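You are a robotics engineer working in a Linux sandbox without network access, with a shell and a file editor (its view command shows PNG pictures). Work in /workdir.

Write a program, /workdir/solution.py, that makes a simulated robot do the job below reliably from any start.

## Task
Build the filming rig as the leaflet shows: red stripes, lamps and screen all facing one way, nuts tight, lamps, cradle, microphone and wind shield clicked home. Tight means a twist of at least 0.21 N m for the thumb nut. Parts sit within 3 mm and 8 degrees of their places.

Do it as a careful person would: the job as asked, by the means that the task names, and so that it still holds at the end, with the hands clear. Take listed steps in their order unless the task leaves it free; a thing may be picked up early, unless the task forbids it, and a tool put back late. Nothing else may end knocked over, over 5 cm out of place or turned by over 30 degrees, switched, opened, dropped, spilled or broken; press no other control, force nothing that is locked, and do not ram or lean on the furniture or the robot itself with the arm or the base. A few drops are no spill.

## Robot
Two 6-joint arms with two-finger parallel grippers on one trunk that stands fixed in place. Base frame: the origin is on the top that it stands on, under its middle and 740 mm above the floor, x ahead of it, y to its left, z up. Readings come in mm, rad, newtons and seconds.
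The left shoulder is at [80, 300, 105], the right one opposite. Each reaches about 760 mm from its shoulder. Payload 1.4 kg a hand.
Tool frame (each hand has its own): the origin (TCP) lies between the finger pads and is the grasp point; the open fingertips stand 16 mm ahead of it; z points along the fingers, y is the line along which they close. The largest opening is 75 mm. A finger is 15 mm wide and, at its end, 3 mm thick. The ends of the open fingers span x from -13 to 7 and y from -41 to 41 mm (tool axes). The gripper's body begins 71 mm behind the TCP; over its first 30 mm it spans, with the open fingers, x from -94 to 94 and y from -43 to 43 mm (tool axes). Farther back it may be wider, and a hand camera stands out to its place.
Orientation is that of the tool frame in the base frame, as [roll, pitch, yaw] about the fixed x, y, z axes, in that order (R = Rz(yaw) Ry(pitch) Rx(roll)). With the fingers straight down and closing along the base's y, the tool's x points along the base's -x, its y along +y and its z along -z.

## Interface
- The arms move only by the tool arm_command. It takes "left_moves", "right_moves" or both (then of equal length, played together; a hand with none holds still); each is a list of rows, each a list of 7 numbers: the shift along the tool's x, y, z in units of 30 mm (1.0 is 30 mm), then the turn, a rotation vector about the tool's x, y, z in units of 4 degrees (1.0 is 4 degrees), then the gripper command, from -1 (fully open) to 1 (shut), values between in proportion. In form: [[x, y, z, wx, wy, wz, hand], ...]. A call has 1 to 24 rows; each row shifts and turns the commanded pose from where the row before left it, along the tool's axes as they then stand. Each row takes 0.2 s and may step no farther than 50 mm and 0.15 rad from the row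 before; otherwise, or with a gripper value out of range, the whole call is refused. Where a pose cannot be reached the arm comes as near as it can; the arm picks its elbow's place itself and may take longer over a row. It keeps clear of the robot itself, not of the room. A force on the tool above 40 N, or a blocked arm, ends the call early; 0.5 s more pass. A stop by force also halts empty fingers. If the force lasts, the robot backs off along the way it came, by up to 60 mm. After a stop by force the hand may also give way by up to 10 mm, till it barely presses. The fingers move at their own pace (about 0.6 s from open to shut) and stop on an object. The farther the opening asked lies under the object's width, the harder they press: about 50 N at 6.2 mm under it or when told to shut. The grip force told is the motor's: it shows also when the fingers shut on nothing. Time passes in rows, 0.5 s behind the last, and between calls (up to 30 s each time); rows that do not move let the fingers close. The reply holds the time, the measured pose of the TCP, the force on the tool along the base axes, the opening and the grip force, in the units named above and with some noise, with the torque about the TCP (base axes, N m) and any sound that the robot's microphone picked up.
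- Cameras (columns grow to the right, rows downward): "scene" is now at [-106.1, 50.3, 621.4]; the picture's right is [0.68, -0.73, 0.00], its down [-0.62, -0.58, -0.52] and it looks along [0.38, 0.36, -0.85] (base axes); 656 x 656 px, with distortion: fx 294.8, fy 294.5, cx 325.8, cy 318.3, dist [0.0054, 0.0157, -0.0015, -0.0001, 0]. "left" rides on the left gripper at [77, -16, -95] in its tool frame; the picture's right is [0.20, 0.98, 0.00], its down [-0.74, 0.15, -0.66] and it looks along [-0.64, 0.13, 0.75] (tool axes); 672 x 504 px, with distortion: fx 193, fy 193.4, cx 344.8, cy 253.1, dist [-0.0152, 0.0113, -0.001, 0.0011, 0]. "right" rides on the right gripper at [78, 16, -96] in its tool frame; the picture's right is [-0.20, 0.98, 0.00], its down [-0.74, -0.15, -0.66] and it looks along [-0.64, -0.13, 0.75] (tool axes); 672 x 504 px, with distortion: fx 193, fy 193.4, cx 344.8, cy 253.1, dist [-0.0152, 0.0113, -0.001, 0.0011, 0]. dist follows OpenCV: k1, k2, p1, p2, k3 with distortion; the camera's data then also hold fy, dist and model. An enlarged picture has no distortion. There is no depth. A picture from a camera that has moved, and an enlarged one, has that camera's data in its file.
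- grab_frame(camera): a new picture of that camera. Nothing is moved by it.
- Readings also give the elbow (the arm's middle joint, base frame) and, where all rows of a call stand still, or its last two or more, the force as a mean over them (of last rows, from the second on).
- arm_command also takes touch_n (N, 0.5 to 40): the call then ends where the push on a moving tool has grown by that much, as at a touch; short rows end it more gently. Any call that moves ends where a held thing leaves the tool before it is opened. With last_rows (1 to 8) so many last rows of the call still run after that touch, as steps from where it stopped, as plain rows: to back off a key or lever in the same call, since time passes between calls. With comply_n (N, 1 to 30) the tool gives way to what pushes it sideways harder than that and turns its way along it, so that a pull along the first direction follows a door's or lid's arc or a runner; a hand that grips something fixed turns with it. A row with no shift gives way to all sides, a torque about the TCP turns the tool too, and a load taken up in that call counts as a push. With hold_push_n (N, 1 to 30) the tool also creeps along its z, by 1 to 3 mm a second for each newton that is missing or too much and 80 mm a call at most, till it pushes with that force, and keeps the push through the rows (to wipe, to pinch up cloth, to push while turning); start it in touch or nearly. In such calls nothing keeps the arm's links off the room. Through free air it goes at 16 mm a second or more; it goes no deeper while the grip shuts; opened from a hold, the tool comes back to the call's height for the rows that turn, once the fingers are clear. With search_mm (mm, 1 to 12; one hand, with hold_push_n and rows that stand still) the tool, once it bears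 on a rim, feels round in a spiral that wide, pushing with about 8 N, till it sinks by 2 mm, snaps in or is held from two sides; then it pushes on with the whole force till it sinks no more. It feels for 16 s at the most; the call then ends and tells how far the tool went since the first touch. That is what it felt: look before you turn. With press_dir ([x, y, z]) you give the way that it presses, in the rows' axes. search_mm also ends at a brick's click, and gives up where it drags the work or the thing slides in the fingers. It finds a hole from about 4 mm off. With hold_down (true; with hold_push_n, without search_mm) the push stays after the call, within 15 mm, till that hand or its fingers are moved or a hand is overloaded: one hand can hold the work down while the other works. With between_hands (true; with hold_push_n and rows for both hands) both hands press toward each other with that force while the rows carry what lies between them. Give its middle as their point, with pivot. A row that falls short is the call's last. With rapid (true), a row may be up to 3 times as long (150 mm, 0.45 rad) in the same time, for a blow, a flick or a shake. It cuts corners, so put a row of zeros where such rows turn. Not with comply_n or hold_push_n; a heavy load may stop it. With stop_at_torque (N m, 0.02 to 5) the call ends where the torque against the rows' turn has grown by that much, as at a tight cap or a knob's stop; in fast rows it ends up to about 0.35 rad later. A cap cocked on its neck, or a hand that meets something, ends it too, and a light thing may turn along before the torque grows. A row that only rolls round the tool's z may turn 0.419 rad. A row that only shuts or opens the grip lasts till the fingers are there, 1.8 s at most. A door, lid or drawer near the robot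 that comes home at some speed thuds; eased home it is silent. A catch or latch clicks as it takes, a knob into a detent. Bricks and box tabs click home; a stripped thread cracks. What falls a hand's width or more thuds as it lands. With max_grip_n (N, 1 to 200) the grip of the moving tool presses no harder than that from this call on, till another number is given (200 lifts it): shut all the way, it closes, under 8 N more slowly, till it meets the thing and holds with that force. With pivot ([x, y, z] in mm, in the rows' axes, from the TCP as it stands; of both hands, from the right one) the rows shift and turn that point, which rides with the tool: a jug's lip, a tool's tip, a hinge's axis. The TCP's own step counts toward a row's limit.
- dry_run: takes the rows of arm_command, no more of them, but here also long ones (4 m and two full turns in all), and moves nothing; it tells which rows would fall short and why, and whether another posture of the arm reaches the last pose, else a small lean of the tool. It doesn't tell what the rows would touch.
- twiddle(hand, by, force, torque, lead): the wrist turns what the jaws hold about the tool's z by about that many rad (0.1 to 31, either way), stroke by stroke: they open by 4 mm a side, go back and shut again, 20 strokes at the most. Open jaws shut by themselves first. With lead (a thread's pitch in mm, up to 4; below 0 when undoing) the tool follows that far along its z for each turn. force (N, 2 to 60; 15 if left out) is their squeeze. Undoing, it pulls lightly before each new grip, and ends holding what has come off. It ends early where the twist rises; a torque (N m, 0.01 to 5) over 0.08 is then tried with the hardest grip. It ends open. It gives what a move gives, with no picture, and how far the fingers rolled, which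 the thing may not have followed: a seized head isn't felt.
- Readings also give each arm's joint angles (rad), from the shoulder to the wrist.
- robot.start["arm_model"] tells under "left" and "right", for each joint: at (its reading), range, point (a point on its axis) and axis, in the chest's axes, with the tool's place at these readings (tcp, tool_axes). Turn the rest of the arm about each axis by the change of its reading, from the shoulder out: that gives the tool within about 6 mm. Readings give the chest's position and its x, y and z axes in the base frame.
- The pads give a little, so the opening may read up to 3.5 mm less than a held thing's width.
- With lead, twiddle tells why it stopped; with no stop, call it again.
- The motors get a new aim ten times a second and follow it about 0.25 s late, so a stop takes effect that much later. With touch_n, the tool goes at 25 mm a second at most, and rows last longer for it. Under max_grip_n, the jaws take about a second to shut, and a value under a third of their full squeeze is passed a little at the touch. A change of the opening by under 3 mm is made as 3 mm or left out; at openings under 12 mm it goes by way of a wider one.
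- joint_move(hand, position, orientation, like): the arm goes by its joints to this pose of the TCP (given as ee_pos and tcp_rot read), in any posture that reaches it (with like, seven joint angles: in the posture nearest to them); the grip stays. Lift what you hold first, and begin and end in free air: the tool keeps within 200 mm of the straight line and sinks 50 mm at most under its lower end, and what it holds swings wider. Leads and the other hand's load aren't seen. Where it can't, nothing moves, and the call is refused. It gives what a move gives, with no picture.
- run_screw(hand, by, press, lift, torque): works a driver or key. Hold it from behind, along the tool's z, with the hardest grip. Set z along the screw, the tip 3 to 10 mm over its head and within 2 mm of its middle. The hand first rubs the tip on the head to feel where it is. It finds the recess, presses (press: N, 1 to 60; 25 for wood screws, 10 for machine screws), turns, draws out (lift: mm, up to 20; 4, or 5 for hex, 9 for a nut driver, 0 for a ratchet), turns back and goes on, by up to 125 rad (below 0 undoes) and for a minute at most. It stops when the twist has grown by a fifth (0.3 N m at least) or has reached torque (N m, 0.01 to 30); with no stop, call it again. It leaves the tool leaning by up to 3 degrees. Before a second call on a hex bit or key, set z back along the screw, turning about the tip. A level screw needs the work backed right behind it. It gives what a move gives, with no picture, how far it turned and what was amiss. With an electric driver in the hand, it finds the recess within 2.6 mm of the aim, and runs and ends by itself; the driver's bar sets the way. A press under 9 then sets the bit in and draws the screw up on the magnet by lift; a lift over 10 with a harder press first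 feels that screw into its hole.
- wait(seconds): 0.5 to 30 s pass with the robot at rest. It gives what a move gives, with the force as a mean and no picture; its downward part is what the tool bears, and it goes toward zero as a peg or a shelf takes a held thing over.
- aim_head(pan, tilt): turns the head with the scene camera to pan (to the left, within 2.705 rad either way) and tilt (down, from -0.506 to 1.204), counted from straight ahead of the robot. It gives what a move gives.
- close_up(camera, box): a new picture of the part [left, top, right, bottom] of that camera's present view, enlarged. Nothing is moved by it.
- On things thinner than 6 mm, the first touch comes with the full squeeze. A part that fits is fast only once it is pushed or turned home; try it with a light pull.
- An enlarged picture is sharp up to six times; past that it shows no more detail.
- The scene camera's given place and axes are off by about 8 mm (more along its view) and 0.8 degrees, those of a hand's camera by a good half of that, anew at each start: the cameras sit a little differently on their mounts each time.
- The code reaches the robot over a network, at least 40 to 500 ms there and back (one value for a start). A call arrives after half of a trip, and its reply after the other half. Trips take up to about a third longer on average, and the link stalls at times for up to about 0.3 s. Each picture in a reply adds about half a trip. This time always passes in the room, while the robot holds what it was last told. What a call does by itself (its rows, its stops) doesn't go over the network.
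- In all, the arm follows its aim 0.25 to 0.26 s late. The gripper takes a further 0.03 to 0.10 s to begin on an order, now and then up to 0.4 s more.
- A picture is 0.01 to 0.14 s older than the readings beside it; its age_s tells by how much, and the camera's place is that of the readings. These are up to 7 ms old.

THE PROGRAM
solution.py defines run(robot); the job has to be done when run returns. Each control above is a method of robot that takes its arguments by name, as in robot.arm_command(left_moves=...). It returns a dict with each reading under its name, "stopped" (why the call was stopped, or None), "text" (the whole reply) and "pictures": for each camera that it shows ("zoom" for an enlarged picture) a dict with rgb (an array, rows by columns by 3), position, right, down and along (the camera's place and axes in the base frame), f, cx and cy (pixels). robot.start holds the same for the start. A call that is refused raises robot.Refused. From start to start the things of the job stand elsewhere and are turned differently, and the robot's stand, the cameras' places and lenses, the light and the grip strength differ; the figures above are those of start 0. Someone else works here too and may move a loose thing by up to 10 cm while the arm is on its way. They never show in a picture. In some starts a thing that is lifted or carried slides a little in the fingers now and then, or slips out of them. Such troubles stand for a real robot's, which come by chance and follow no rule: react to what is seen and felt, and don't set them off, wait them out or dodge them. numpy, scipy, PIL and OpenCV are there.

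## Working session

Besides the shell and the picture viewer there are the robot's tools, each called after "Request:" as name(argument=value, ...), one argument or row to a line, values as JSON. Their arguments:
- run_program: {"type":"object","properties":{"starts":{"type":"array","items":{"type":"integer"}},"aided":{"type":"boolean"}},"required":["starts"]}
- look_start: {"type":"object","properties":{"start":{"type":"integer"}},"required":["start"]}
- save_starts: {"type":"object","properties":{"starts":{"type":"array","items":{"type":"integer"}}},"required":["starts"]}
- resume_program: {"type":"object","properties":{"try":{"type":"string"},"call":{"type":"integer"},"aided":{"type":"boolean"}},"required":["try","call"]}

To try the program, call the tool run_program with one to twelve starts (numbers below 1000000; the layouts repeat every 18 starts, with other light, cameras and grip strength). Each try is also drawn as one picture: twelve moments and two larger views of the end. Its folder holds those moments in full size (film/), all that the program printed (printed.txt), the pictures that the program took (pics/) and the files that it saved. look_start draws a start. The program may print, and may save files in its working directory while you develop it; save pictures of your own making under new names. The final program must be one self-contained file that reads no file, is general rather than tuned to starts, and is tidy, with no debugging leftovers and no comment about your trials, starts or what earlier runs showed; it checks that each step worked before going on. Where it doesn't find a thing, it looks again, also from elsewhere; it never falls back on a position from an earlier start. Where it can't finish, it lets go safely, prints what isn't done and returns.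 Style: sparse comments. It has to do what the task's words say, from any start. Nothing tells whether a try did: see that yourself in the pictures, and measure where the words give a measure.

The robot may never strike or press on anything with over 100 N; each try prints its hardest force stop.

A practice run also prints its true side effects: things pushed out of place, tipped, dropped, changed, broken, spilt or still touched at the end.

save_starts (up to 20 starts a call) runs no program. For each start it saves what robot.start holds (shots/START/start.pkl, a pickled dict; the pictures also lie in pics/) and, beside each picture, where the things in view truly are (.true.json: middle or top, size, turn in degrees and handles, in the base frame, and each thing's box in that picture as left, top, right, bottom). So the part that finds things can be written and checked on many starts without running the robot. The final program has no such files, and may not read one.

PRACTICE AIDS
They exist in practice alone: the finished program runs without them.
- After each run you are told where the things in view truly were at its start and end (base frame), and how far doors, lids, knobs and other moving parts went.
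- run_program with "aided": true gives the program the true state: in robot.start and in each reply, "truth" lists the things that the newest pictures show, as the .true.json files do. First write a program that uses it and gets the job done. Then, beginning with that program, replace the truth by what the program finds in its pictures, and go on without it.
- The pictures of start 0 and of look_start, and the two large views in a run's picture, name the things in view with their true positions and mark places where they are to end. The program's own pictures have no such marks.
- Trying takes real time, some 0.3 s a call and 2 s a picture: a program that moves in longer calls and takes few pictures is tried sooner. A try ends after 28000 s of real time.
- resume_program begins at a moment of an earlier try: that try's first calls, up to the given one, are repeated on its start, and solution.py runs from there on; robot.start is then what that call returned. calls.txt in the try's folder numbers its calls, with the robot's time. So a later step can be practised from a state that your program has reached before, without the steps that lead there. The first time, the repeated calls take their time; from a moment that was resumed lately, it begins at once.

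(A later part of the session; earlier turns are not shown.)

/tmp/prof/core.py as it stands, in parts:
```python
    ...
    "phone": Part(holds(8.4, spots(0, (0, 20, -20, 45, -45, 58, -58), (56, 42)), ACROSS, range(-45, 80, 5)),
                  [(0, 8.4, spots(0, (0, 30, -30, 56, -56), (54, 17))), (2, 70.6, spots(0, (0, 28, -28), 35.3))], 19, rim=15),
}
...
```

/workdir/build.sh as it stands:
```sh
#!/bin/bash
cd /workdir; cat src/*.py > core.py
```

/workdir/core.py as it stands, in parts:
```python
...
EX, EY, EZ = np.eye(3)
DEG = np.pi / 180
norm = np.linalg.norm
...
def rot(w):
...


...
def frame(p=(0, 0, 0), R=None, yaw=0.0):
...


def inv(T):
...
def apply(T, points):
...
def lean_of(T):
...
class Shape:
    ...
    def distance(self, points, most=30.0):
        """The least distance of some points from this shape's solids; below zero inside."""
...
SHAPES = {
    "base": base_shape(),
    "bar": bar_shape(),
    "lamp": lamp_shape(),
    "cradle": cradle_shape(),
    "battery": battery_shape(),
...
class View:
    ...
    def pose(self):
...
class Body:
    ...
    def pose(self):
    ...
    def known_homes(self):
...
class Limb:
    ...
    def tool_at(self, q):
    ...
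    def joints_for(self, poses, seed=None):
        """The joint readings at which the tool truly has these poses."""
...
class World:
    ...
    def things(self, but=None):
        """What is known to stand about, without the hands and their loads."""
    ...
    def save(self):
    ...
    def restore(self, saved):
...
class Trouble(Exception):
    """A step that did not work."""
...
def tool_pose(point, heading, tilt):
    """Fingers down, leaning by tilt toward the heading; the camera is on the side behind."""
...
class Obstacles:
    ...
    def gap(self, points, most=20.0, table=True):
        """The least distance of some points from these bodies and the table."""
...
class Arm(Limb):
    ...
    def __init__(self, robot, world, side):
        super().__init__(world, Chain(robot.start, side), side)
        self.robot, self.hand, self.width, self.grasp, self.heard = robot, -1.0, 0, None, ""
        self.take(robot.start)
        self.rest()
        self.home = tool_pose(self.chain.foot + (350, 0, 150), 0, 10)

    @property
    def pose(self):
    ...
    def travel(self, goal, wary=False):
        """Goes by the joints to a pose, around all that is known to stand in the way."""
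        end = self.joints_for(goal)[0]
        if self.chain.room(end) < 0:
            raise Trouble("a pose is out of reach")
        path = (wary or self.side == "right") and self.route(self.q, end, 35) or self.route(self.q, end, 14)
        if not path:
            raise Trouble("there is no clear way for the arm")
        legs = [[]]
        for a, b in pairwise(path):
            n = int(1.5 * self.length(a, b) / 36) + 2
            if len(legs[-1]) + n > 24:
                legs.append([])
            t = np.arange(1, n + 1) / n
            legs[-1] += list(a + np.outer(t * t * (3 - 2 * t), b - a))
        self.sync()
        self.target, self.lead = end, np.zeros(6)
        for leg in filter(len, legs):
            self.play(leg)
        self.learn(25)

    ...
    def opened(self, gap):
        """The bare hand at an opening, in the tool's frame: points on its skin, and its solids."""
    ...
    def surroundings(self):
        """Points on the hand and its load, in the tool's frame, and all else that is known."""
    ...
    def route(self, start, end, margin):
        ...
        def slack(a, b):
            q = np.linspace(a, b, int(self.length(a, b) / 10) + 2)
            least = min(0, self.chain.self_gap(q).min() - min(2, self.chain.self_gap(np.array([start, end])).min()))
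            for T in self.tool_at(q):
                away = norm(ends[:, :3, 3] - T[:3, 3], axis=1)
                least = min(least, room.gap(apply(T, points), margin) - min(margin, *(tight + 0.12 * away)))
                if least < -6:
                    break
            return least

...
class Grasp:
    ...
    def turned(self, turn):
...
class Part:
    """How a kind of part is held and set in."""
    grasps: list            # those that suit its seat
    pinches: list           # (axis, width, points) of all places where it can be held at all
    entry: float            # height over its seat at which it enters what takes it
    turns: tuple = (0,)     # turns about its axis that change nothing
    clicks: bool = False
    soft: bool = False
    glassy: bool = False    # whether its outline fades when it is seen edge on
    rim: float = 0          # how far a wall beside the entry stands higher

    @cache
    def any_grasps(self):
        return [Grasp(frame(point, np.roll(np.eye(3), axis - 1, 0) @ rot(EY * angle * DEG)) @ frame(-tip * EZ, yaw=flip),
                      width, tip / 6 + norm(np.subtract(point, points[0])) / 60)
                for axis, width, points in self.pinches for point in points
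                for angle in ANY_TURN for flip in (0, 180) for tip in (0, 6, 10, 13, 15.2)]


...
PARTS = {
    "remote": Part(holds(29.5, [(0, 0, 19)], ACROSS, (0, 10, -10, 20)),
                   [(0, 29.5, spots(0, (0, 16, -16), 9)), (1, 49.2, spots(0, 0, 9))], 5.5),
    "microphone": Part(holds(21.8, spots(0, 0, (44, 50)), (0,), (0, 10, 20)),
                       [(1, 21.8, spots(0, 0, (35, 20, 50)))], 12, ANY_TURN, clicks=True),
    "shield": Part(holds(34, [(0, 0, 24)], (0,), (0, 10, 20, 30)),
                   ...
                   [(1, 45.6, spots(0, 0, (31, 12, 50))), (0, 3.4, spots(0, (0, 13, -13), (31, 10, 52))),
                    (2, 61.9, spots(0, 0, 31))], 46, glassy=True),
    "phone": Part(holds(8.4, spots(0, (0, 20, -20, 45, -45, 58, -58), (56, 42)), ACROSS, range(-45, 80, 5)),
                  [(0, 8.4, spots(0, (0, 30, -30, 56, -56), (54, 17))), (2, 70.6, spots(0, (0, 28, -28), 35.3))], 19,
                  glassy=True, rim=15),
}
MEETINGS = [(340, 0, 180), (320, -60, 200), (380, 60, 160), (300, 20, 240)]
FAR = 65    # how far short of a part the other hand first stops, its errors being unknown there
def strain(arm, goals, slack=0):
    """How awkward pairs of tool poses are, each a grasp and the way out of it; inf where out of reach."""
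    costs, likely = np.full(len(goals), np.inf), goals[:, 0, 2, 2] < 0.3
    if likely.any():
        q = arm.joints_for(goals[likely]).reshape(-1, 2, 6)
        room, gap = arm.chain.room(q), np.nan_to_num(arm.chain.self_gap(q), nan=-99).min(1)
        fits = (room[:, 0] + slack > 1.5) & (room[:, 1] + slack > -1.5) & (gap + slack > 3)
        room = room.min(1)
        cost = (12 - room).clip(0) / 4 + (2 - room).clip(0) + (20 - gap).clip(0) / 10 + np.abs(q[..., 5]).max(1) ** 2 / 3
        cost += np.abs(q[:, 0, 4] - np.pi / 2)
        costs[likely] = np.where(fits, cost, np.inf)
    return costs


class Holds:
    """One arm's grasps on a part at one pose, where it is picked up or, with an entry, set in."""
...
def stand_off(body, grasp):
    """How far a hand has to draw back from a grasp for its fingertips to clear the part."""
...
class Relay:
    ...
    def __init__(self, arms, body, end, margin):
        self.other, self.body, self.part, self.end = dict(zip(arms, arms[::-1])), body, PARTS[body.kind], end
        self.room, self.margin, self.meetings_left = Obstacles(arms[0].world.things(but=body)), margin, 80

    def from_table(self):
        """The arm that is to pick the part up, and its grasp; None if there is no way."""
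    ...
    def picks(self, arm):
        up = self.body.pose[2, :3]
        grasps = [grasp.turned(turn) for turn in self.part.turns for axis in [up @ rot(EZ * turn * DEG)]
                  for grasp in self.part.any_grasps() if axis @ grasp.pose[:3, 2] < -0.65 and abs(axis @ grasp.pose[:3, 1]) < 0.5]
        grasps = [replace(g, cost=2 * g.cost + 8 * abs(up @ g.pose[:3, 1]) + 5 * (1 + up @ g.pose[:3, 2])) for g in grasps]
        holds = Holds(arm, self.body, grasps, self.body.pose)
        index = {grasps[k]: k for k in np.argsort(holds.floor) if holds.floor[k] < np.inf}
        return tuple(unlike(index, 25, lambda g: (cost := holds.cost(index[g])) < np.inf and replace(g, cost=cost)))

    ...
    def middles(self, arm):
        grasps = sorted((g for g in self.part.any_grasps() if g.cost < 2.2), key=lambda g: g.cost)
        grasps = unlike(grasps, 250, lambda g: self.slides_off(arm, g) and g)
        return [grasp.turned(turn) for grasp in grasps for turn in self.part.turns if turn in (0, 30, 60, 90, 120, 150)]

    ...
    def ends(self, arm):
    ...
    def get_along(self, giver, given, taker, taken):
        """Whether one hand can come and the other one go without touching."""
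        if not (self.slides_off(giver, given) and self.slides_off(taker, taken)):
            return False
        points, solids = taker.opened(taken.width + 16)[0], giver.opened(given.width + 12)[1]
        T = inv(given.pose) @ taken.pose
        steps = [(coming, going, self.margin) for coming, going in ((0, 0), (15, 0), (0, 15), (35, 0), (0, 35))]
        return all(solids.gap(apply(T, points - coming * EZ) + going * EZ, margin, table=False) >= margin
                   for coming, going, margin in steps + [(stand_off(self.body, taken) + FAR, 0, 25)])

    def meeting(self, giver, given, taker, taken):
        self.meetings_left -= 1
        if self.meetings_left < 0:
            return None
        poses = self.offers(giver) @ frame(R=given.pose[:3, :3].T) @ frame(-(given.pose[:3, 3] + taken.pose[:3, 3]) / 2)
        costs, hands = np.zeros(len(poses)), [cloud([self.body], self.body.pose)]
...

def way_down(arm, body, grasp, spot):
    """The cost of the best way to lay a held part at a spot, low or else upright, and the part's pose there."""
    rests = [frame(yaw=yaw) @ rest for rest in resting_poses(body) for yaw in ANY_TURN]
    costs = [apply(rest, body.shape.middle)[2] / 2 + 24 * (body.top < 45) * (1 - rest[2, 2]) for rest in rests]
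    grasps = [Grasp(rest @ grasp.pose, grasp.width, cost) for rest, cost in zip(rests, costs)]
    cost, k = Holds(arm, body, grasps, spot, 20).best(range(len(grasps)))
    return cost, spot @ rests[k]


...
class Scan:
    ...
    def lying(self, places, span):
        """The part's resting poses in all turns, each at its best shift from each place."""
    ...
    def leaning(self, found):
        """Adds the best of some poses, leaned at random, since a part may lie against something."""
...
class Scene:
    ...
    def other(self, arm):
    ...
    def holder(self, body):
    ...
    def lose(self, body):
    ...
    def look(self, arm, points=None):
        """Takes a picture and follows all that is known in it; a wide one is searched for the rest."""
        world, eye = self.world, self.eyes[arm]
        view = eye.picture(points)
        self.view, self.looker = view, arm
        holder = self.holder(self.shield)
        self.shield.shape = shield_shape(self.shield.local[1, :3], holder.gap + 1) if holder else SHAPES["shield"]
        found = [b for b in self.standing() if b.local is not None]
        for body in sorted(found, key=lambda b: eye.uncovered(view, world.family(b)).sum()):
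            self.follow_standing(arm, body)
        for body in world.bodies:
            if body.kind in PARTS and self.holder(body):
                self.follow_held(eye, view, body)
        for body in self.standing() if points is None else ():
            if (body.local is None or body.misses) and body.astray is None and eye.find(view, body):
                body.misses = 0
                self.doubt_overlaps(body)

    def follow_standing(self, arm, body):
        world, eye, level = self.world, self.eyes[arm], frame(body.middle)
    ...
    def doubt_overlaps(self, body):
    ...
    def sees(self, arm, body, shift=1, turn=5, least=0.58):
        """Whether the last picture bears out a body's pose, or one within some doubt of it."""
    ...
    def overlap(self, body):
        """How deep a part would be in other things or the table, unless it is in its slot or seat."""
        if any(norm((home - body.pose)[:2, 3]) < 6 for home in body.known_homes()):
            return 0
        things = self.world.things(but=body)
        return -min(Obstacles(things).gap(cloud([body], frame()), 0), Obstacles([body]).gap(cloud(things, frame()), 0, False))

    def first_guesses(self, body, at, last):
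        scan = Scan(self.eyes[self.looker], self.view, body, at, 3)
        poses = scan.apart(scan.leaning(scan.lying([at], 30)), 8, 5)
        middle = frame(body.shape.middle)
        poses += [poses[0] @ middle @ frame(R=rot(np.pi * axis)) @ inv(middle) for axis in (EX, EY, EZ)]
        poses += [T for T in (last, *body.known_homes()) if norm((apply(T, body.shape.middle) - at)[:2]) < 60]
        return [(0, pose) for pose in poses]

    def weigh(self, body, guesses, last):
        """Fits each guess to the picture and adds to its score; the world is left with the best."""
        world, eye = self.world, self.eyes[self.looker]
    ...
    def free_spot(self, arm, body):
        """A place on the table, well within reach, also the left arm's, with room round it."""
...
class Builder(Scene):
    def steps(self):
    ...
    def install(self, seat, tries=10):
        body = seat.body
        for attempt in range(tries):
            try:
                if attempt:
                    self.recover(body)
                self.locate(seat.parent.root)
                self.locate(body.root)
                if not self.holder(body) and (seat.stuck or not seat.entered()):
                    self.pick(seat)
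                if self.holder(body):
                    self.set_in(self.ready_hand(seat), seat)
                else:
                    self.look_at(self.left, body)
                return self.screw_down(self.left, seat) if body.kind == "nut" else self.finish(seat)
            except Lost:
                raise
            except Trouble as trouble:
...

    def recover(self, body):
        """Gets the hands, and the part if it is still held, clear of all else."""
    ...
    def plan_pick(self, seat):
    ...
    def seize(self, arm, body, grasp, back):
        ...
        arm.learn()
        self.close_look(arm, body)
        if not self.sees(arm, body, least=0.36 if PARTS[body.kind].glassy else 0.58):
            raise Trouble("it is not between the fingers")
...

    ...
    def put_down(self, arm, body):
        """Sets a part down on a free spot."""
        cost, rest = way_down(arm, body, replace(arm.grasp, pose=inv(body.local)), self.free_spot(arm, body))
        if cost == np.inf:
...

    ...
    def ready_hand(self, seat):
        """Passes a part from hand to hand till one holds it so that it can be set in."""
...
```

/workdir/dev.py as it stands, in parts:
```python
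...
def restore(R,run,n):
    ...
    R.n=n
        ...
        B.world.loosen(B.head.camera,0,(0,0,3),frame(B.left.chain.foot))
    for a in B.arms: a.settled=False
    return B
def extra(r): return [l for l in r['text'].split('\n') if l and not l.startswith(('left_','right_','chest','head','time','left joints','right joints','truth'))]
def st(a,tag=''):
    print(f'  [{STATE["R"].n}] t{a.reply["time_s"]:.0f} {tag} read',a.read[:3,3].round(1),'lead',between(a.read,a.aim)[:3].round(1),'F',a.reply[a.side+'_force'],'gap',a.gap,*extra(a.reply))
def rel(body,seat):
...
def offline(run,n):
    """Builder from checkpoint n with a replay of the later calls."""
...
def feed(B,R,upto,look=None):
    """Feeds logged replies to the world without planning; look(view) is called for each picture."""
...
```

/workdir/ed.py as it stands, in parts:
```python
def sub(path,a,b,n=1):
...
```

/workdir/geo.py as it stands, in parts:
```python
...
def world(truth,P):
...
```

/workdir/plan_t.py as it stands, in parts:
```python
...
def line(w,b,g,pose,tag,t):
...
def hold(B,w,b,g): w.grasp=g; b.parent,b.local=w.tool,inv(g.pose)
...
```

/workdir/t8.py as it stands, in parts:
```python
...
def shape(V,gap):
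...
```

View /workdir/pics/sheet.png

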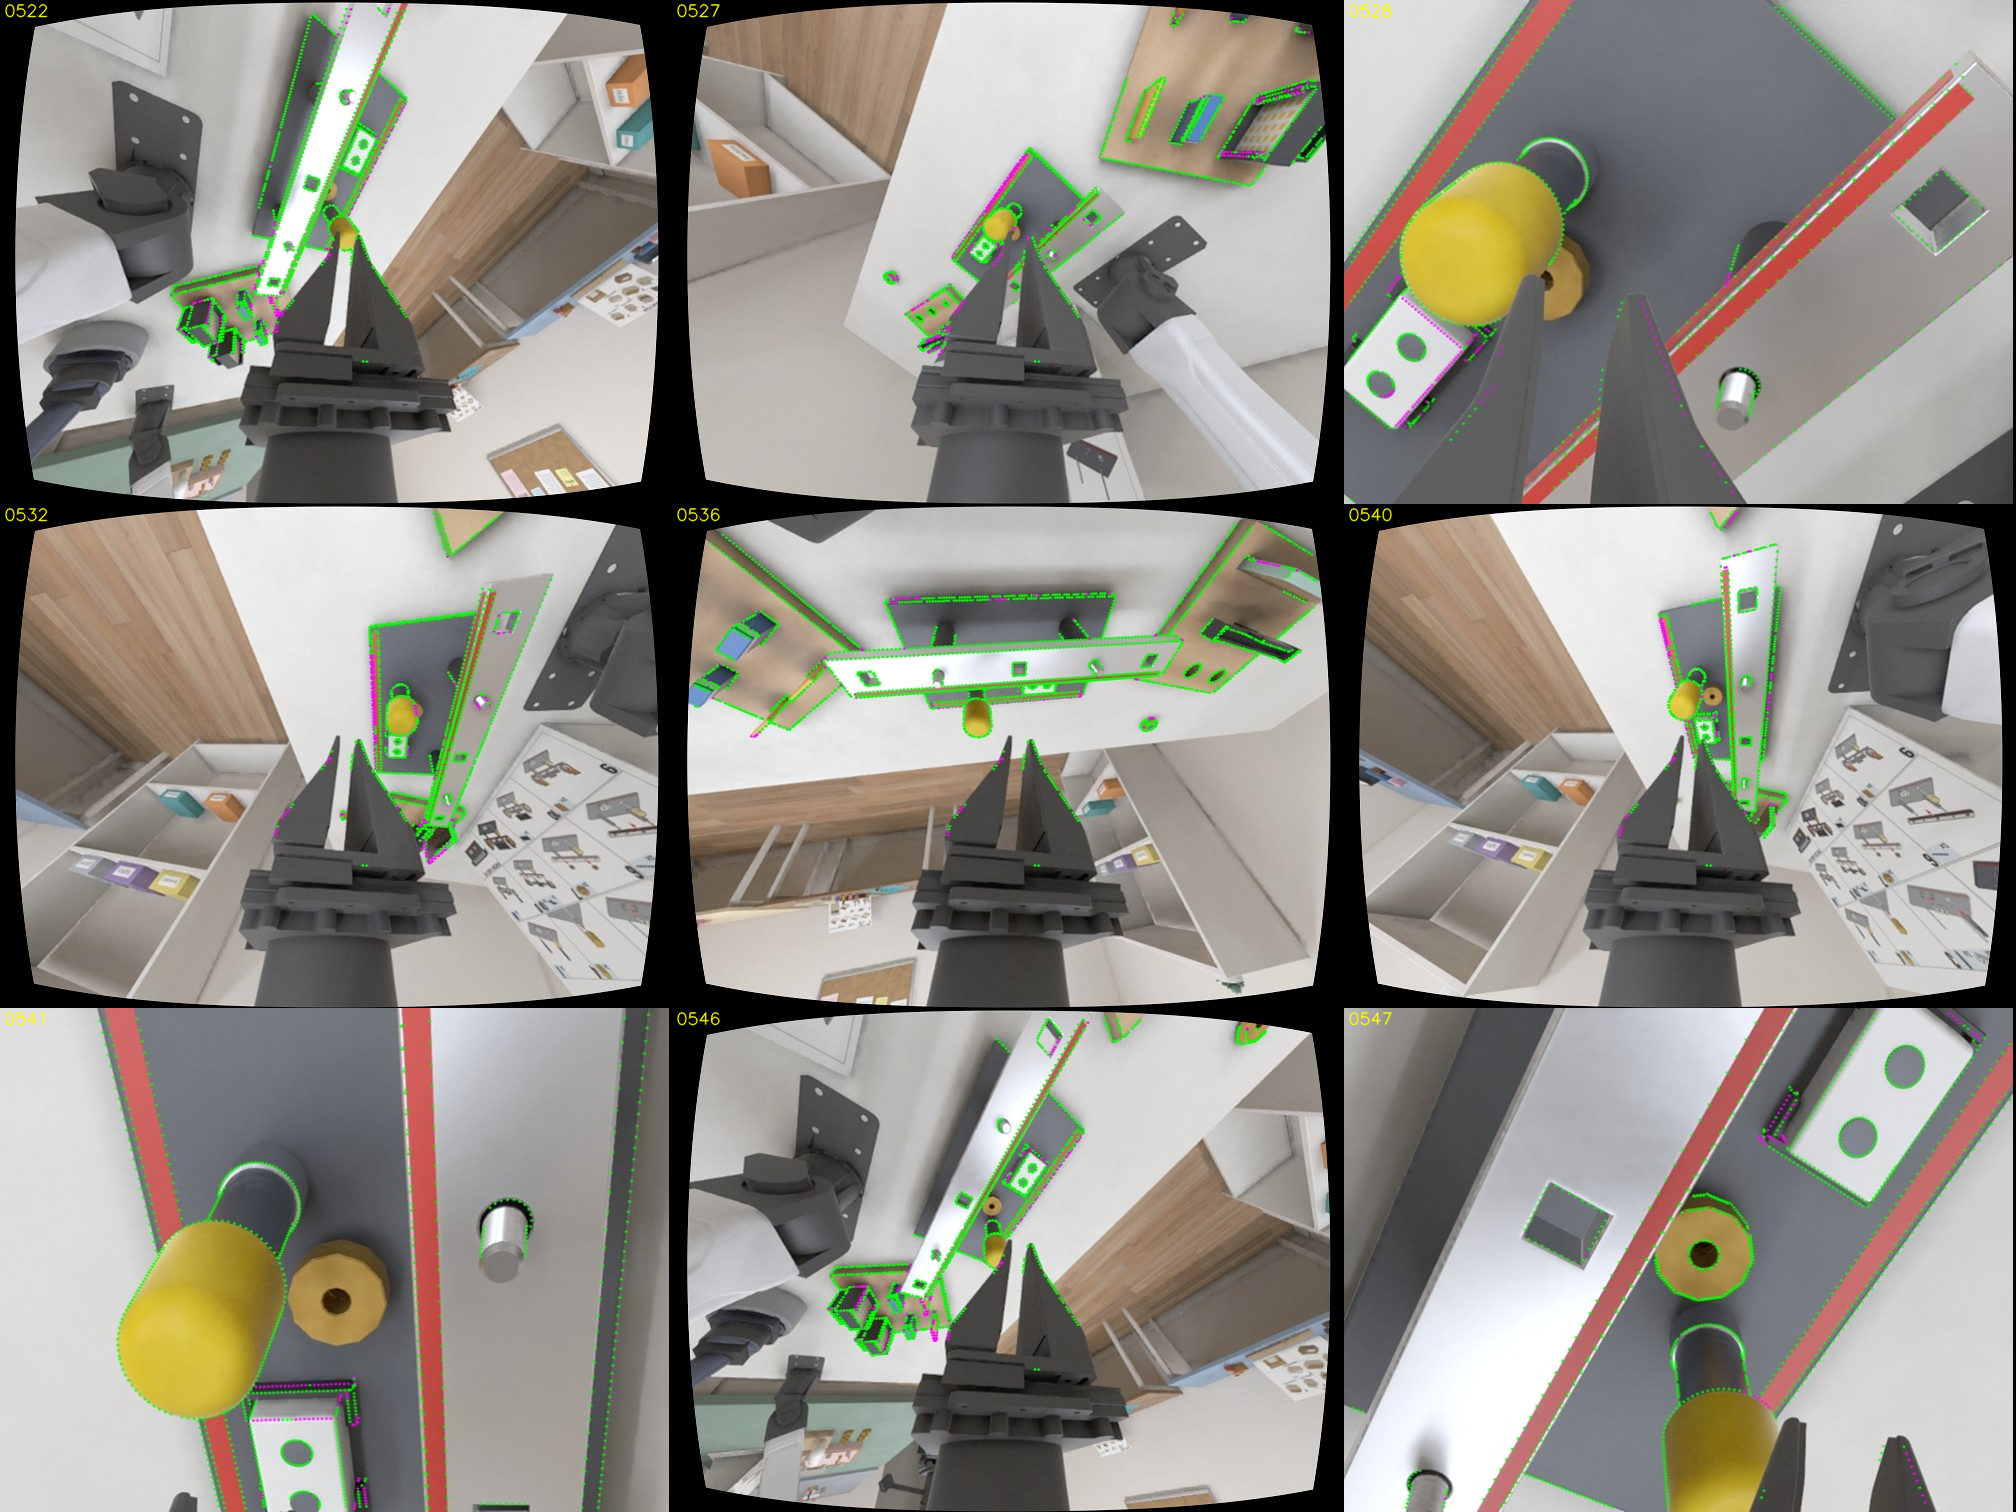

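```bash
cd /workdir; ls runs/029_start62/ck* | tr '\n' ' '; cat > /tmp/a62.py <<'E'
import sys; sys.path.insert(0,'/workdir')
from dev import *
B,R=offline('029_start62',551)
seat=[s for s in B.steps()][6]; nut=seat.body; a=B.left
print('nut',nut.pose[:3,3],lean_of(nut.pose))
print('tool now',a.pose[:3,3],a.pose[:3,2],'target',a.tool_at(a.target)[:3,3],a.tool_at(a.target)[:3,2])
pts,room=a.surroundings()
for name,T in (('now',a.pose),('target',a.tool_at(a.target))):
  for b in B.world.things():
    if b.kind in('head',): continue
    g=Obstacles([b]).gap(apply(T,pts),30,table=False)
    if g<25:
        P=apply(T,pts); d=[b.shape.distance(apply(inv(b.pose),p[None]),30) for p in P]; print(name,b.kind,round(g,1),pts[np.argmin(d)].round())
t=time.time(); arm,g=B.plan_pick(seat); print(arm.side,g.width,g.cost,(nut.pose@g.pose)[:3,3],(nut.pose@g.pose)[:3,2],(nut.pose@g.pose)[:3,0],time.time()-t)
E
python3 /tmp/a62.py; sed -n 95,133p src/25_models.py
```

```text
runs/029_start62/ck0027.pkl runs/029_start62/ck0049.pkl runs/029_start62/ck0122.pkl runs/029_start62/ck0159.pkl runs/029_start62/ck0207.pkl runs/029_start62/ck0251.pkl runs/029_start62/ck0305.pkl runs/029_start62/ck0353.pkl runs/029_start62/ck0405.pkl runs/029_start62/ck0427.pkl runs/029_start62/ck0484.pkl runs/029_start62/ck0504.pkl runs/029_start62/ck0551.pkl runs/029_start62/ck0552.pkl runs/029_start62/ck0553.pkl runs/029_start62/ck0578.pkl runs/029_start62/ck0825.pkl nut [232.77 381.74  14.51] 1.7096609659028061
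tool now [286.85 391.44  97.  ] [-0.24  0.69 -0.68] target [239.23 373.28  59.52] [-0.45  0.53 -0.72]
now shield -3.1 [ -7. -34. -25.]
now microphone 8.3 [-16. -34. -25.]
target base 23.0 [-25. -22.  -7.]
target bar 22.2 [  6. -38. -36.]
target shield 1.1 [  6. -22. -45.]
target nut 14.9 [-8. 22. 15.]
target microphone 7.4 [ -9. -22. -29.]
left 29 7.004973709005611 [239.65 373.83  35.39] [-0.44  0.54 -0.72] [-0.43  0.58  0.7 ] 4.508107662200928
        s.line(a, b, inward, toward, toward, "dark")
    return s


FINGER_EDGES = {
    -1: [((6.24, -2.42, 11.56), (6.21, -5.68, -6.8), (-0.5, 1.1, -0.7)),
         ((6.63, -5.41, -10.84), (5.23, -24.37, -53.93), (-0.5, 1.1, -0.7)),
         ((4.82, -24.94, -55.19), (5.56, -24.44, -61.73), (-0.5, 1.1, -0.7)),
         ((6.07, -24.03, -62.92), (5.78, -6.03, -62.74), (0.7, -0.2, 0.7)),
         ((-3.81, 0.94, 12.25), (-68.63, -2.99, -52.41), (-0.2, -1, 0)),
         ((5.56, -5.12, -62.35), (-27.12, -5.14, -62.27), (0.2, 1, 0))],
    1: [((6.82, 1.33, 11.16), (6.88, 5.85, -13.41), (-0.9, -0.8, -0.7)),
        ((7.19, 6.49, -16.2), (7.13, 20.81, -49.71), (-0.9, -0.8, -0.7)),
        ((5.85, 22.39, -51.07), (6.03, 22.24, -68.43), (-0.9, -0.8, -0.7)),
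        ((-7.63, -0.36, 13.77), (-53.76, 2.03, -39.75), (0.2, 1, 0)),
        ((3.94, -0.06, 14.89), (-5.44, 0.28, 15.58), (-0.5, 1.1, -0.7)),
        ((5.28, 21.89, -68.73), (5.81, -3.49, -69.04), (0.7, -0.2, 0.7))]}

SHAPES = {
    "base": base_shape(),
    "bar": bar_shape(),
    "lamp": lamp_shape(),
    "cradle": cradle_shape(),
    "battery": battery_shape(),
    "lamp tray": tray_shape([(x, y, *half) for x, *half in ((-50, 7.1, 7.1), (10, 7.1, 19.2), (60, 3, 24.2)) for y in (-48, 48)]),
    "phone tray": tray_shape([(-60, 0, 5.5, 74.7), (-5, 0, 7.1, 7.1)], [(55, -62, 7.2), (55, 0, 12.2), (55, 62, 12.2)]),
    "filter": Shape().box(both(1.7), both(22.8), (0, 61.9), "orange"),
    "phone": phone_shape(),
    "tube": Shape().cylinder(10.85, (0, 80), "dark").circle(4.4, (0, 0, 80), "dark").circle(4.4, (0, 0, 0), "dark", -EZ),
    "microphone": Shape().cylinder(5.9, (0, 12), "any", rims=(0,)).cylinder(10.8, (12, 58), "any")
                         .cylinder(8.9, (58, 79.6), "grey", rims=(1,)),
    "shield": shield_shape(),
    "nut": nut_shape(),
    "remote": Shape().box(both(14.6), both(24.6), (0, 17.9), "light")
                     .circle(5.3, (0, -11, 18), "grey").circle(5.3, (0, 11, 18), "grey"),
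    **{f"{hand} finger {k}": finger_shape(k, mirror) for hand, mirror in (("left", 1), ("right", -1)) for k in (-1, 1)},
    "tool": Shape(pitch=9).box((-94, 7), both(46), (-104, -71)).cylinder(34, (-190, -104), at=(-44, 0)),
    **dict.fromkeys(("camera", "head"), Shape(pitch=5).box(both(14), both(14), (-22, 4))),
}
```

```bash
cd /workdir; cat plan_t.py; echo ------; cat rest_t.py; echo -----; cat find_t.py; echo ----; cat ed.py; cat old/sol_plain.py
```

```text
import sys;sys.path.insert(0,'/workdir')
from dev import *
import json
def setup(n,off=None):
    d=pickle.load(open(f'/workdir/shots/{n}/start.pkl','rb'))
    class F:
        start=d
    B=Builder(F);T={}
    for t in json.load(open(f'/workdir/shots/{n}/pics/000_scene.true.json'))['things']: T.setdefault(t['name'],[]).append(frame([*t['centre'][:2],0],yaw=t['yaw']-90))
    B.base.local=T['rig base'][0];B.bar.local=T['cross bar'][0];B.remote.local=T['shutter remote'][0]
    for b,t in zip(B.nuts,T['thumb nut']*2): b.local=t
    B.trays[1].local=T['phone cradle'][0]@frame([5,0,0]);a,b=T['battery pack'];B.trays[0].local=frame((a[:3,3]+b[:3,3])/2,a[:3,:3])@frame([-10,0,0])
    B.shield.local=frame((B.remote.local[:3,3]+B.base.local[:3,3]+[80,-130,0])/2)
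    if off is not None: B.left.errors[0]=np.array(off)*DEG
    B.right_calibrated=True
    return B
hd=lambda T:round(np.arctan2(-T[0,1],T[1,1])/DEG)
def line(w,b,g,pose,tag,t):
    T=pose@g.pose; q=w.joints_for(T)
    print(f'  {tag} {w.side[0]} {b.kind:10s}',g.pose[:3,3].round(),'w',g.width,'drop',g.drop,'at',T[:3,3].round(),'head',hd(T),'lean',round(np.arccos(-T[2,2])/DEG),'room',w.chain.room(q).round(),'self',w.chain.self_gap(q).round(),f'{time.time()-t:.1f}s')
def hold(B,w,b,g): w.grasp=g; b.parent,b.local=w.tool,inv(g.pose)
def plan(B,s,verb):
    b=s.body; t=time.time(); w,g=B.plan_pick(s); verb=verb or w is B.right or not g.final
    if verb: line(w,b,g,b.pose,'pick',t)
    hold(B,w,b,g)
    def ho(giver,body,grasp,pose):
        line(giver,b,giver.grasp,pose,' give',t); line(B.other(giver),b,grasp,pose,' take',t); hold(B,B.other(giver),b,grasp)
    def pd(arm,body): raise Trouble('put down')
    B.hand_over=ho; B.put_down=pd
    w=B.ready_hand(s)
    if verb: line(w,b,w.grasp,s.pose,'  set',t)
VERB='-v' in sys.argv; KINDS=[a for a in sys.argv if a in PARTS]
if __name__=='__main__':
  for a in [x for x in sys.argv[1:] if ':' in x]:
    n,off=map(int,a.split(':'));B=setup(n,(0,0,0,off,0,0) if off<10 else np.random.default_rng(off+100*n).normal(size=6)*(2,1.5,1.5,2.5,2,2));print('start',a,B.base.local[:3,3])
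    for s in B.steps():
        try: plan(B,s,VERB or s.body.kind in KINDS)
        except Trouble as e: print('  FAIL',s.body.kind,e)
        s.body.parent,s.body.local=s.parent,s.local
------
"""Offline: which resting poses on a free spot have a plan. rest_t.py RUN steps"""
import sys;sys.path.insert(0,'/workdir')
from dev import *
import re
so=sys.stdout; run=sys.argv[1]; t=open(f'runs/{run}/dev.txt').read()
for step in map(int,sys.argv[2].split(',')):
    n=[int(x) for x in re.findall(r'== \[(\d+)\] t=\d+ '+(f'{step-1} ' if step else 'survey'),t)][0]
    sys.stdout=open('/tmp/ph.txt','w'); B,R=offline(run,n); seat=list(B.steps())[step]; b=seat.body; B.right_calibrated=True; sys.stdout=so
    b.shape=SHAPES[b.kind]; spot=B.free_spot(B.left,b); out=[]; t0=time.time()
    for rest in resting_poses(b):
        s=''
        for yaw in (10,100,190,280):
            B.world.put(b,None,spot@frame(yaw=yaw)@rest,0,0)
            try:
                if choose_grasp(B.left,b,seat.pose): s+='D'
                else: a,g=B.plan_pick(seat); s+=a.side[0]
            except Trouble: s+='-'
        out.append(f'{rest[2,:3].round(1)}:{s}'.replace('. ',' ').replace('.]',']').replace('-0 ',' 0 ').replace('  ',' '))
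    print(b.kind,spot[:2,3],' '.join(out),f'{time.time()-t0:.0f}s',flush=True)
-----
"""Offline test of the search for fallen parts."""
import sys;sys.path.insert(0,'/workdir')
from dev import *
from fallen import cases
from sheet import sheet
from ph import NAMES
so=sys.stdout; C=cases(); ims=[];labs=[]
sel=[int(a) for a in sys.argv[1].split(',')] if ',' in sys.argv[1] else range(*map(int,sys.argv[1].split('-')))
for i in sel:
    run,a,b,kind=C[i]; B,R=offline(run,a); sys.stdout=open(f'/tmp/find{i}.txt','w'); rec=R._r.rec
    for x in B.world.bodies:
        if x.kind in PARTS and x.kind!='shield': x.shape=SHAPES[x.kind]
    body=[x for x in B.world.bodies if x.kind==kind and x.local is None and x.astray is not None]
    at=np.array([float(v) for v in open(f'runs/{run}/dev.txt').read().split(f'== [{a}]')[1].split('[')[1].split(']')[0].split()])
    body=min(body,key=lambda x:norm(x.astray[:3,3]-at)); last=body.astray; eye=B.eyes[B.left]
    pics=[n+1 for n in range(a,b) if rec[n][0] in('grab_frame','close_up')]; half=len(pics)//2
    ts=[t for n in pics for t in rec[n-1][2]['truth'] if t['name']==NAMES[kind]]
    t0=time.time(); feed(B,R,pics[0]); v=B.view
    base=[x for x in R.start['truth'] if x['name']=='rig base'][0]['centre']; W=frame((base[0],base[1],0))@inv(B.base.pose)
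    scan=Scan(eye,v,body,last[:3,3]*(1,1,0),5)
    found=scan.lying(np.array(spots((-130,0,130),(-130,0,130),0))+last[:3,3]*(1,1,0),65)
    top=scan.apart(found,4,40,body.shape.middle[None]); sc={id(p):s for s,p in found}
    line=f'{i} {kind} coarse {time.time()-t0:.0f}s '+' '.join(f"{sc[id(p)]:.1f}{apply(W@p,body.shape.middle)[:2].round().astype(int)}" for p in top)
    feed(B,R,pics[half-1]); v=B.view; t0=time.time()
    mid=v.on_plane(v.size/2,15) if half==3 else apply(top[0],body.shape.middle)
    p=min(top,key=lambda p:norm(apply(p,body.shape.middle)[:2]-mid[:2])); rank=[q is p for q in top].index(True)
    if norm(apply(p,body.shape.middle)[:2]-mid[:2])>45: rank='MISS'; place=mid
    else: place=apply(p,body.shape.middle)
    guesses=B.weigh(body,B.first_guesses(body,place,last),last); t1=time.time()-t0
    first=[f'{s:.1f}' for s,*_ in guesses[:4]]
    if guesses: ims.append(overlay(B.world,v,[body])); B.world.put(body,None,None,0,0)
    else: ims.append(overlay(B.world,v,[]))
    feed(B,R,pics[-1]); guesses=B.weigh(body,guesses,last); v=B.view
    if body.local is not None:
        m=apply(W,body.middle); t=min(ts,key=lambda t:norm(m-t['centre'])) if ts else None
        line+=f" rank {rank} fine {t1:.0f}s {first} -> {[round(float(g[0]),1) for g in guesses[:3]]} agree {eye.agreement(v,body):.2f} err {t and (m-t['centre']).round().astype(int)} lean {lean_of(body.pose):.0f}/{t and t.get('tilt')}"
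    else: line+=f' rank {rank} none'
    ims.append(overlay(B.world,v,[body] if body.local is not None else [])); labs+=[f'{i} {kind}']*2
    STATE['view']=None; sys.stdout=so; print(line,flush=True)
sheet(ims,sys.argv[2],cols=6,w=336,h=252,labels=labs)
----
def sub(path,a,b,n=1):
    path=path if '/' in path or path.endswith('.py') else __import__('glob').glob(f'/workdir/src/{path}_*.py')[0]
    s=open(path).read(); assert s.count(a)>=1,(path,a); open(path,'w').write(s.replace(a,b,n))
import sys; sys.path.insert(0,'/workdir')
from dev import *
def run(robot):
    quiet(); R=Proxy(robot); hook(R); t0=time.time()
    try:
        B=Builder(R); B.survey(); report(B); checkpoint(B,'survey')
        for k,seat in enumerate(B.steps()):
            STATE['seat']=seat
            B.install(seat,6); checkpoint(B,f'{k} {seat.body.kind} done')
        B.park(); report(B); loud('finished')
    except Exception:
        print(traceback.format_exc()); loud(traceback.format_exc()[-200:])
    loud('calls',R.n,'pics',R.npic,'real',round(time.time()-t0))
    save(R)
```

```bash
cd /workdir; cp core.py old/core_029b.py; (time python3 plan_t.py 0:0 1:0 2:0 3:11 4:0 5:12 7:0 9:13 -v > /tmp/plan_before.txt) 2>&1 | grep real; wc -l /tmp/plan_before.txt; grep -c FAIL /tmp/plan_before.txt
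cat > /tmp/e1.py <<'E'
import sys; sys.path.insert(0,'/workdir')
from ed import sub
# seize threshold
sub('70','''        if not self.sees(arm, body, least=0.36 if PARTS[body.kind].glassy else 0.58):''','''        if not self.sees(arm, body, least=0.36):''')
sub('65','''    glassy: bool = False    # whether its outline fades when it is seen edge on
''','')
sub('65','''46, glassy=True),''','''46),''')
sub('65','''19,
                  glassy=True, rim=15),''','''19, rim=15),''')
# grasps that keep the part ahead of the gripper's body
sub('65','''    def any_grasps(self):
        return [Grasp(frame(point, np.roll(np.eye(3), axis - 1, 0) @ rot(EY * angle * DEG)) @ frame(-tip * EZ, yaw=flip),
                      width, tip / 6 + norm(np.subtract(point, points[0])) / 60)
                for axis, width, points in self.pinches for point in points
                for angle in ANY_TURN for flip in (0, 180) for tip in (0, 6, 10, 13, 15.2)]
''','''    def any_grasps(self, shape):
        """All grasps that keep the part ahead of the gripper's body and its camera."""
        grasps = [Grasp(frame(point, np.roll(np.eye(3), axis - 1, 0) @ rot(EY * angle * DEG)) @ frame(-tip * EZ, yaw=flip),
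                        width, tip / 6 + norm(np.subtract(point, points[0])) / 60)
                  for axis, width, points in self.pinches for point in points
                  for angle in ANY_TURN for flip in (0, 180) for tip in (0, 6, 10, 13, 15.2)]
        return [grasp for grasp in grasps if apply(inv(grasp.pose), shape.corners)[:, 2].min() > -66]
''')
sub('65','''        up = self.body.pose[2, :3]
        grasps = [grasp.turned(turn) for turn in self.part.turns for axis in [up @ rot(EZ * turn * DEG)]
                  for grasp in self.part.any_grasps() if''','''        up = self.body.pose[2, :3]
        grasps = [grasp.turned(turn) for turn in self.part.turns for axis in [up @ rot(EZ * turn * DEG)]
                  for grasp in self.grasps if''')
sub('65','''(g for g in self.part.any_grasps() if''','''(g for g in self.grasps if''')
sub('65','''        self.room, self.margin, self.meetings_left = Obstacles(arms[0].world.things(but=body)), margin, 80
''','''        self.room, self.margin, self.meetings_left = Obstacles(arms[0].world.things(but=body)), margin, 80
        self.grasps = self.part.any_grasps(SHAPES[body.kind])
''')
# closed fingers at hand-overs
sub('65','''        points, solids = taker.opened(taken.width + 16)[0], giver.opened(given.width + 12)[1]
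        T = inv(given.pose) @ taken.pose
        steps = [(coming, going, self.margin) for coming, going in ((0, 0), (15, 0), (0, 15), (35, 0), (0, 35))]
        return all(solids.gap(apply(T, points - coming * EZ) + going * EZ, margin, table=False) >= margin
                   for coming, going, margin in steps + [(stand_off(self.body, taken) + FAR, 0, 25)])
''','''        T = inv(given.pose) @ taken.pose

        def apart(margin, coming, going, taker_open=16, giver_open=12):
            points = apply(T, taker.opened(taken.width + taker_open)[0] - coming * EZ) + going * EZ
            return giver.opened(given.width + giver_open)[1].gap(points, margin, table=False) >= margin

        return (all(apart(self.margin, *step) for step in ((0, 0), (15, 0), (0, 15), (35, 0), (0, 35)))
                and all(apart(2, *step) for step in ((0, 0, 0, 0), (0, 0, 16, 0), (15, 0, 16, 0), (0, 0, 0, 12), (0, 15, 0, 12)))
                and apart(25, stand_off(self.body, taken) + FAR, 0))
''')
# way down with slack
sub('66','''def way_down(arm, body, grasp, spot):''','''def way_down(arm, body, grasp, spot, slack=0):''')
sub('66','''Holds(arm, body, grasps, spot, 20).best''','''Holds(arm, body, grasps, spot, 20, slack).best''')
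sub('70','''replace(arm.grasp, pose=inv(body.local)), self.free_spot(arm, body))''','''replace(arm.grasp, pose=inv(body.local)), self.free_spot(arm, body), 3)''')
# overlap
sub('68','''        """How deep a part would be in other things or the table, unless it is in its slot or seat."""''','''        """How deep a part would be in the table or in what it cannot have knocked aside, unless in its slot or seat."""''')
sub('68','''        things = self.world.things(but=body)
        return -min(''','''        things = [b for b in self.world.things(but=body) if b.parent or 2 * len(b.shape.skin) > len(body.shape.skin)]
        return -min(''')
sub('68','''                    body.misses = 0
                    return True
                if not verdicts''','''                    body.misses = 0
                    self.doubt_overlaps(body)
                    return True
                if not verdicts''')
# flips of the fitted pose
sub('68','''        poses = scan.apart(scan.leaning(scan.lying([at], 30)), 8, 5)
        middle = frame(body.shape.middle)
        poses += [poses[0] @ middle @ frame(R=rot(np.pi * axis)) @ inv(middle) for axis in (EX, EY, EZ)]
        poses += [T for T in (last, *body.known_homes()) if norm((apply(T, body.shape.middle) - at)[:2]) < 60]
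        return [(0, pose) for pose in poses]
''','''        poses = scan.apart(scan.leaning(scan.lying([at], 30)), 8, 5)
        poses += [T for T in (last, *body.known_homes()) if norm((apply(T, body.shape.middle) - at)[:2]) < 60]
        first, middle = self.world.save(), frame(body.shape.middle)
        fitted = [pose for _, pose in self.weigh(body, [(0, pose) for pose in poses], last)]
        self.world.restore(first)
        flipped = [pose @ middle @ frame(R=rot(np.pi * axis)) @ inv(middle) for pose in (fitted or poses)[:2] for axis in (EX, EY, EZ)]
        return [(0, pose) for pose in fitted[:6] + flipped]
''')
# snags
sub('55','''        self.home = tool_pose(self.chain.foot + (350, 0, 150), 0, 10)
''','''        self.home = tool_pose(self.chain.foot + (350, 0, 150), 0, 10)
        self.errand, self.snags = self.pose, []     # the pose it last set out for, and those that have led to trouble
''')
sub('55','''        end = self.joints_for(goal)[0]
        if self.chain.room(end) < 0:''','''        end, self.errand = self.joints_for(goal)[0], goal
        if self.chain.room(end) < 0:''')
sub('65','''        costs[likely] = np.where(fits, cost, np.inf)
''','''        for snag in arm.snags:
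            cost += 4 * (np.abs((goals[likely, 0] - snag) * (300, 300, 300, 1)).max((1, 2)) < 110)
        costs[likely] = np.where(fits, cost, np.inf)
''')
sub('70','''        for attempt in range(tries):
            try:
                if attempt:
                    self.recover(body)
''','''        for attempt in range(tries):
            for arm in self.arms:
                arm.snags = arm.snags + [arm.errand] if attempt > 1 else []
            try:
                if attempt:
                    self.recover(body)
                if attempt == 6 and (arm := self.holder(body)):
                    self.put_down(arm, body)
                    self.lose(body)
''')
# no way through things
sub('55','''                away = norm(ends[:, :3, 3] - T[:3, 3], axis=1)
                least = min(least, room.gap(apply(T, points), margin) - min(margin, *(tight + 0.12 * away)))
''','''                away, gap = norm(ends[:, :3, 3] - T[:3, 3], axis=1), room.gap(apply(T, points), margin)
                least = min(least, gap - min(margin, *(tight + 0.12 * away)) if gap > min(0, *tight + 1) else -7)
''')
E
python3 /tmp/e1.py && ./build.sh && (time python3 plan_t.py 0:0 1:0 2:0 3:11 4:0 5:12 7:0 9:13 -v > /tmp/plan_after.txt) 2>&1 | grep real; diff <(sed 's/ [0-9.]*s$//' /tmp/plan_before.txt) <(sed 's/ [0-9.]*s$//' /tmp/plan_after.txt) | cut -c1-160 | head -50
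```

```text
real	0m24.931s
270 /tmp/plan_before.txt
0
real	0m22.851s
```

```bash
cd /workdir; python3 - <<'E'
from ed import sub
sub('dev.py','''    for a in B.arms: a.settled=False
    return B
def extra''','''    for a in B.arms:
        a.settled=False
        if not hasattr(a,'snags'): a.errand,a.snags=a.pose,[]
    return B
def extra''')
E
for s in 57 66 69; do echo $s; grep -n "==\|Trouble\|FAILED" runs/029_start$s/dev.txt | cut -c1-110 | head -24 | tr '\n' '|'; echo; done
```

```text
57
25:== [27] t=67 survey|43:Trouble with the remote: it has slipped out.|44:== [48] t=100 remote trouble|78:Trouble with the remote: something is in the hand's way.|79:== [67] t=148 remote trouble|81:Trouble with the remote: something is in the hand's way.|82:== [71] t=154 remote trouble|115:Trouble with the remote: something is in the hand's way.|116:== [89] t=198 remote trouble|118:Trouble with the remote: something is in the hand's way.|119:== [93] t=204 remote trouble|223:Trouble with the remote: the fingers missed it.|224:FAILED 0 the remote cannot be set in 175|225:== [175] t=352 0 remote failed|226:== [175] t=352 remote trouble|231:== [184] t=374 remote trouble|
66
27:== [35] t=90 survey|46:Trouble with the remote: it has slipped out.|47:== [56] t=120 remote trouble|202:== [207] t=366 0 remote done|237:== [243] t=412 1 microphone done|285:== [296] t=473 2 shield done|330:== [343] t=536 3 tube done|380:== [399] t=615 4 tube done|405:Trouble with the bar: it has slipped out.|406:== [423] t=650 bar trouble|466:Trouble with the bar: something is in the hand's way.|467:== [469] t=754 bar trouble|469:Trouble with the bar: something is in the hand's way.|470:== [472] t=758 bar trouble|472:Trouble with the bar: something is in the hand's way.|473:== [475] t=762 bar trouble|475:Trouble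 with the bar: something is in the hand's way.|476:== [478] t=766 bar trouble|478:Trouble with the bar: something is in the hand's way.|479:FAILED 5 the bar cannot be set in 481|480:== [481] t=771 5 bar failed|481:== [481] t=771 bar trouble|
69
25:== [27] t=62 survey|46:Trouble with the remote: it has slipped out.|47:== [52] t=102 remote trouble|105:Trouble with the remote: something is in the hand's way.|106:== [100] t=203 remote trouble|109:Trouble with the remote: something is in the hand's way.|110:== [108] t=213 remote trouble|113:Trouble with the remote: something is in the hand's way.|114:== [116] t=222 remote trouble|118:Trouble with the remote: something is in the hand's way.|119:== [123] t=228 remote trouble|122:Trouble with the remote: something is in the hand's way.|123:FAILED 0 the remote cannot be set in 131|124:== [131] t=236 0 remote failed|128:Trouble with the microphone: something is in the hand's way.|129:== [141] t=252 microphone trouble|173:== [183] t=315 1 microphone done|228:== [242] t=400 2 shield done|276:== [295] t=476 3 tube done|324:== [348] t=556 4 tube done|351:Trouble with the bar: it has slipped out.|352:== [372] t=591 bar trouble|966:Trouble with the bar: something is in the hand's way.|967:== [664] t=1500 bar trouble|
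```

```bash
cd /workdir; cat > /tmp/t30.py <<'E'
import sys; sys.path.insert(0,'/workdir')
from dev import *
from plan_t import line,hold
so=sys.stdout
def hush(): sys.stdout=open('/tmp/hush.txt','w')
def talk(): sys.stdout=so
def plan(B,s):
    b=s.body; t=time.time()
    if not B.holder(b):
        w,g=B.plan_pick(s); line(w,b,g,b.pose,'pick',t); hold(B,w,b,g)
    def ho(giver,body,grasp,pose):
        line(giver,b,giver.grasp,pose,' give',t); print('      q',giver.joints_for(pose@giver.grasp.pose)[0]/DEG); line(B.other(giver),b,grasp,pose,' take',t); hold(B,B.other(giver),b,grasp)
    def pd(arm,body): print('   put down',way_down(arm, body, replace(arm.grasp, pose=inv(body.local)), B.free_spot(arm, body),3)[0]); raise Trouble('put down')
    B.hand_over=ho; B.put_down=pd
    try: w=B.ready_hand(s); line(w,b,w.grasp,s.pose,'  set',t)
    except Trouble as e: print(e)
if __name__=='__main__':
    # 68: flips
    hush(); B,R=offline('029_start68',50); b=B.remote; B.lose(b); last=b.astray; feed(B,R,65); at=np.array([415,172,20.])
    g=B.weigh(b,B.first_guesses(b,at,last),last); talk(); print('68',[(round(s,1),round(lean_of(p))) for s,p in g[:5]])
    # 57: put down
    hush(); B,R=offline('029_start57',175); talk(); b=B.remote; a=B.holder(b); print('57',a and a.side,way_down(a, b, replace(a.grasp, pose=inv(b.local)), B.free_spot(a, b),3)[0])
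    plan(B,list(B.steps())[0])
    # 66: bar
    hush(); B,R=offline('029_start66',469); talk(); print('66',lean_of(B.bar.pose)); 
    a=B.holder(B.bar); print(apply(B.bar.local,B.bar.shape.corners)[:,2].min())
E
python3 /tmp/t30.py; sed -n 440,466p runs/029_start66/dev.txt | cut -c1-140
```

```text
68 [(np.float64(1.6), 94), (np.float64(0.4), 87), (np.float64(0.4), 87)]
57 left 8.487634888733036
   give l remote     [ 2. 20. 16.] w 29.5 drop 0 at [285.  17. 250.] head -49 lean 90 room [14.] self [200.] 0.5s
      q [ 61.66 -32.39 147.14 -25.2  103.48 -52.12]
   take r remote     [  0. -16.   9.] w 29.5 drop 0 at [315.  23. 230.] head -50 lean 63 room [36.] self [230.] 0.6s
   give r remote     [ -0. -16.   9.] w 29.5 drop 0 at [309.  20. 238.] head -87 lean 90 room [16.] self [195.] 0.7s
      q [ 28.46  10.47 125.27 -44.99  27.03 101.94]
   take l remote     [ 0.  0. 19.] w 29.5 drop 0 at [291.  20. 242.] head -87 lean 88 room [12.] self [186.] 0.7s
    set l remote     [-0. -0. 19.] w 29.5 drop 0 at [270. 440.  32.] head 90 lean 20 room [22.] self [111.] 0.7s
66 66.08010327904675
-93.36429851237611
  [444] t723 approach/travel2/travel at [333. 243. 110.] F [1. 0. 0.] gap 30.1 0.1
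   [446] fit base+5 0.73 moved [-3.7  0.8  3.2] 0.5deg 0.6s
   [446] fit bar+0 0.92 moved [0.8 0.  0.2] 0.1deg 0.0s
  [448] t728 approach/travel2/travel at [331. 246.  67.] F [-4. -6. -2.] gap 30.1 0.0
   [450] fit base+5 0.71 moved [-1.2  0.2 -0.4] 0.2deg 0.4s
   [450] fit bar+0 0.61 moved [ 0.6 -0.3 -0. ] 0.1deg 0.1s
  [451] t731 pick/move/follow at [331. 245.  59.] F [1. 2. 0.] gap 30.1 0.1
   [453] fit bar+0 0.64 moved [-0.2 -0.1  0.4] 0.0deg 0.3s
   [453] fit base+5 0.59 moved [-0.3  0.2  0.2] 0.1deg 0.4s
   [453] agreement bar 0.19
   [453] fit bar+0 0.62 moved [-1.2  0.8  0. ] 0.2deg 0.4s
   [453] agreement bar 0.65
  [454] t734 seize/move/follow at [331. 247.  32.] F [1. 1. 1.] gap 30.1 0.0
   [456] fit bar+0 0.64 moved [-0.3 -0.6  0.8] 0.1deg 0.2s
   [456] fit base+5 0.58 moved [-0.6 -0.6 -1. ] 0.2deg 0.7s
   [456] agreement bar 0.48
   [456] fit bar+0 0.65 moved [-0.8 -0.1 -0.3] 0.2deg 0.5s
   [456] agreement bar 0.68
  [457] t737 settle/move/follow at [332. 248.  30.] F [ 0.  0. -0.] gap 30.1 0.0
  [459] t739 settle/move/follow at [330. 246.  24.] F [2. 3. 1.] gap 30.1 0.1
  [461] t742 pick/seize/grip at [330. 246.  24.] F [-1. -2.  0.] gap 13.9 57.9
  [462] t743 rise/move/follow at [329. 242.  29.] F [-0. -1. -3.] gap 13.9 57.8 OFF [ 47.1 -23.4 -70. ] [  0.8 -88.8   1.5]
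  [464] t745 rise/move/follow at [326. 237.  34.] F [-3. -4. -4.] gap 13.9 58.3 OFF [ 48.3 -28.4 -65.9] [ -0.3 -87.9   2.6]
   [466] fit base+5 0.70 moved [ 0.8 -0.2  0.6] 0.1deg 1.1s
   [466] fit bar+0 0.63 moved [-0. -0. -0.] 0.3deg 0.5s
  [468] t753 hand_over/travel2/travel at [275.  -3. 200.] F [ 1.  2. -2.] gap 13.9 58.1
Trouble with the bar: something is in the hand's way.
```

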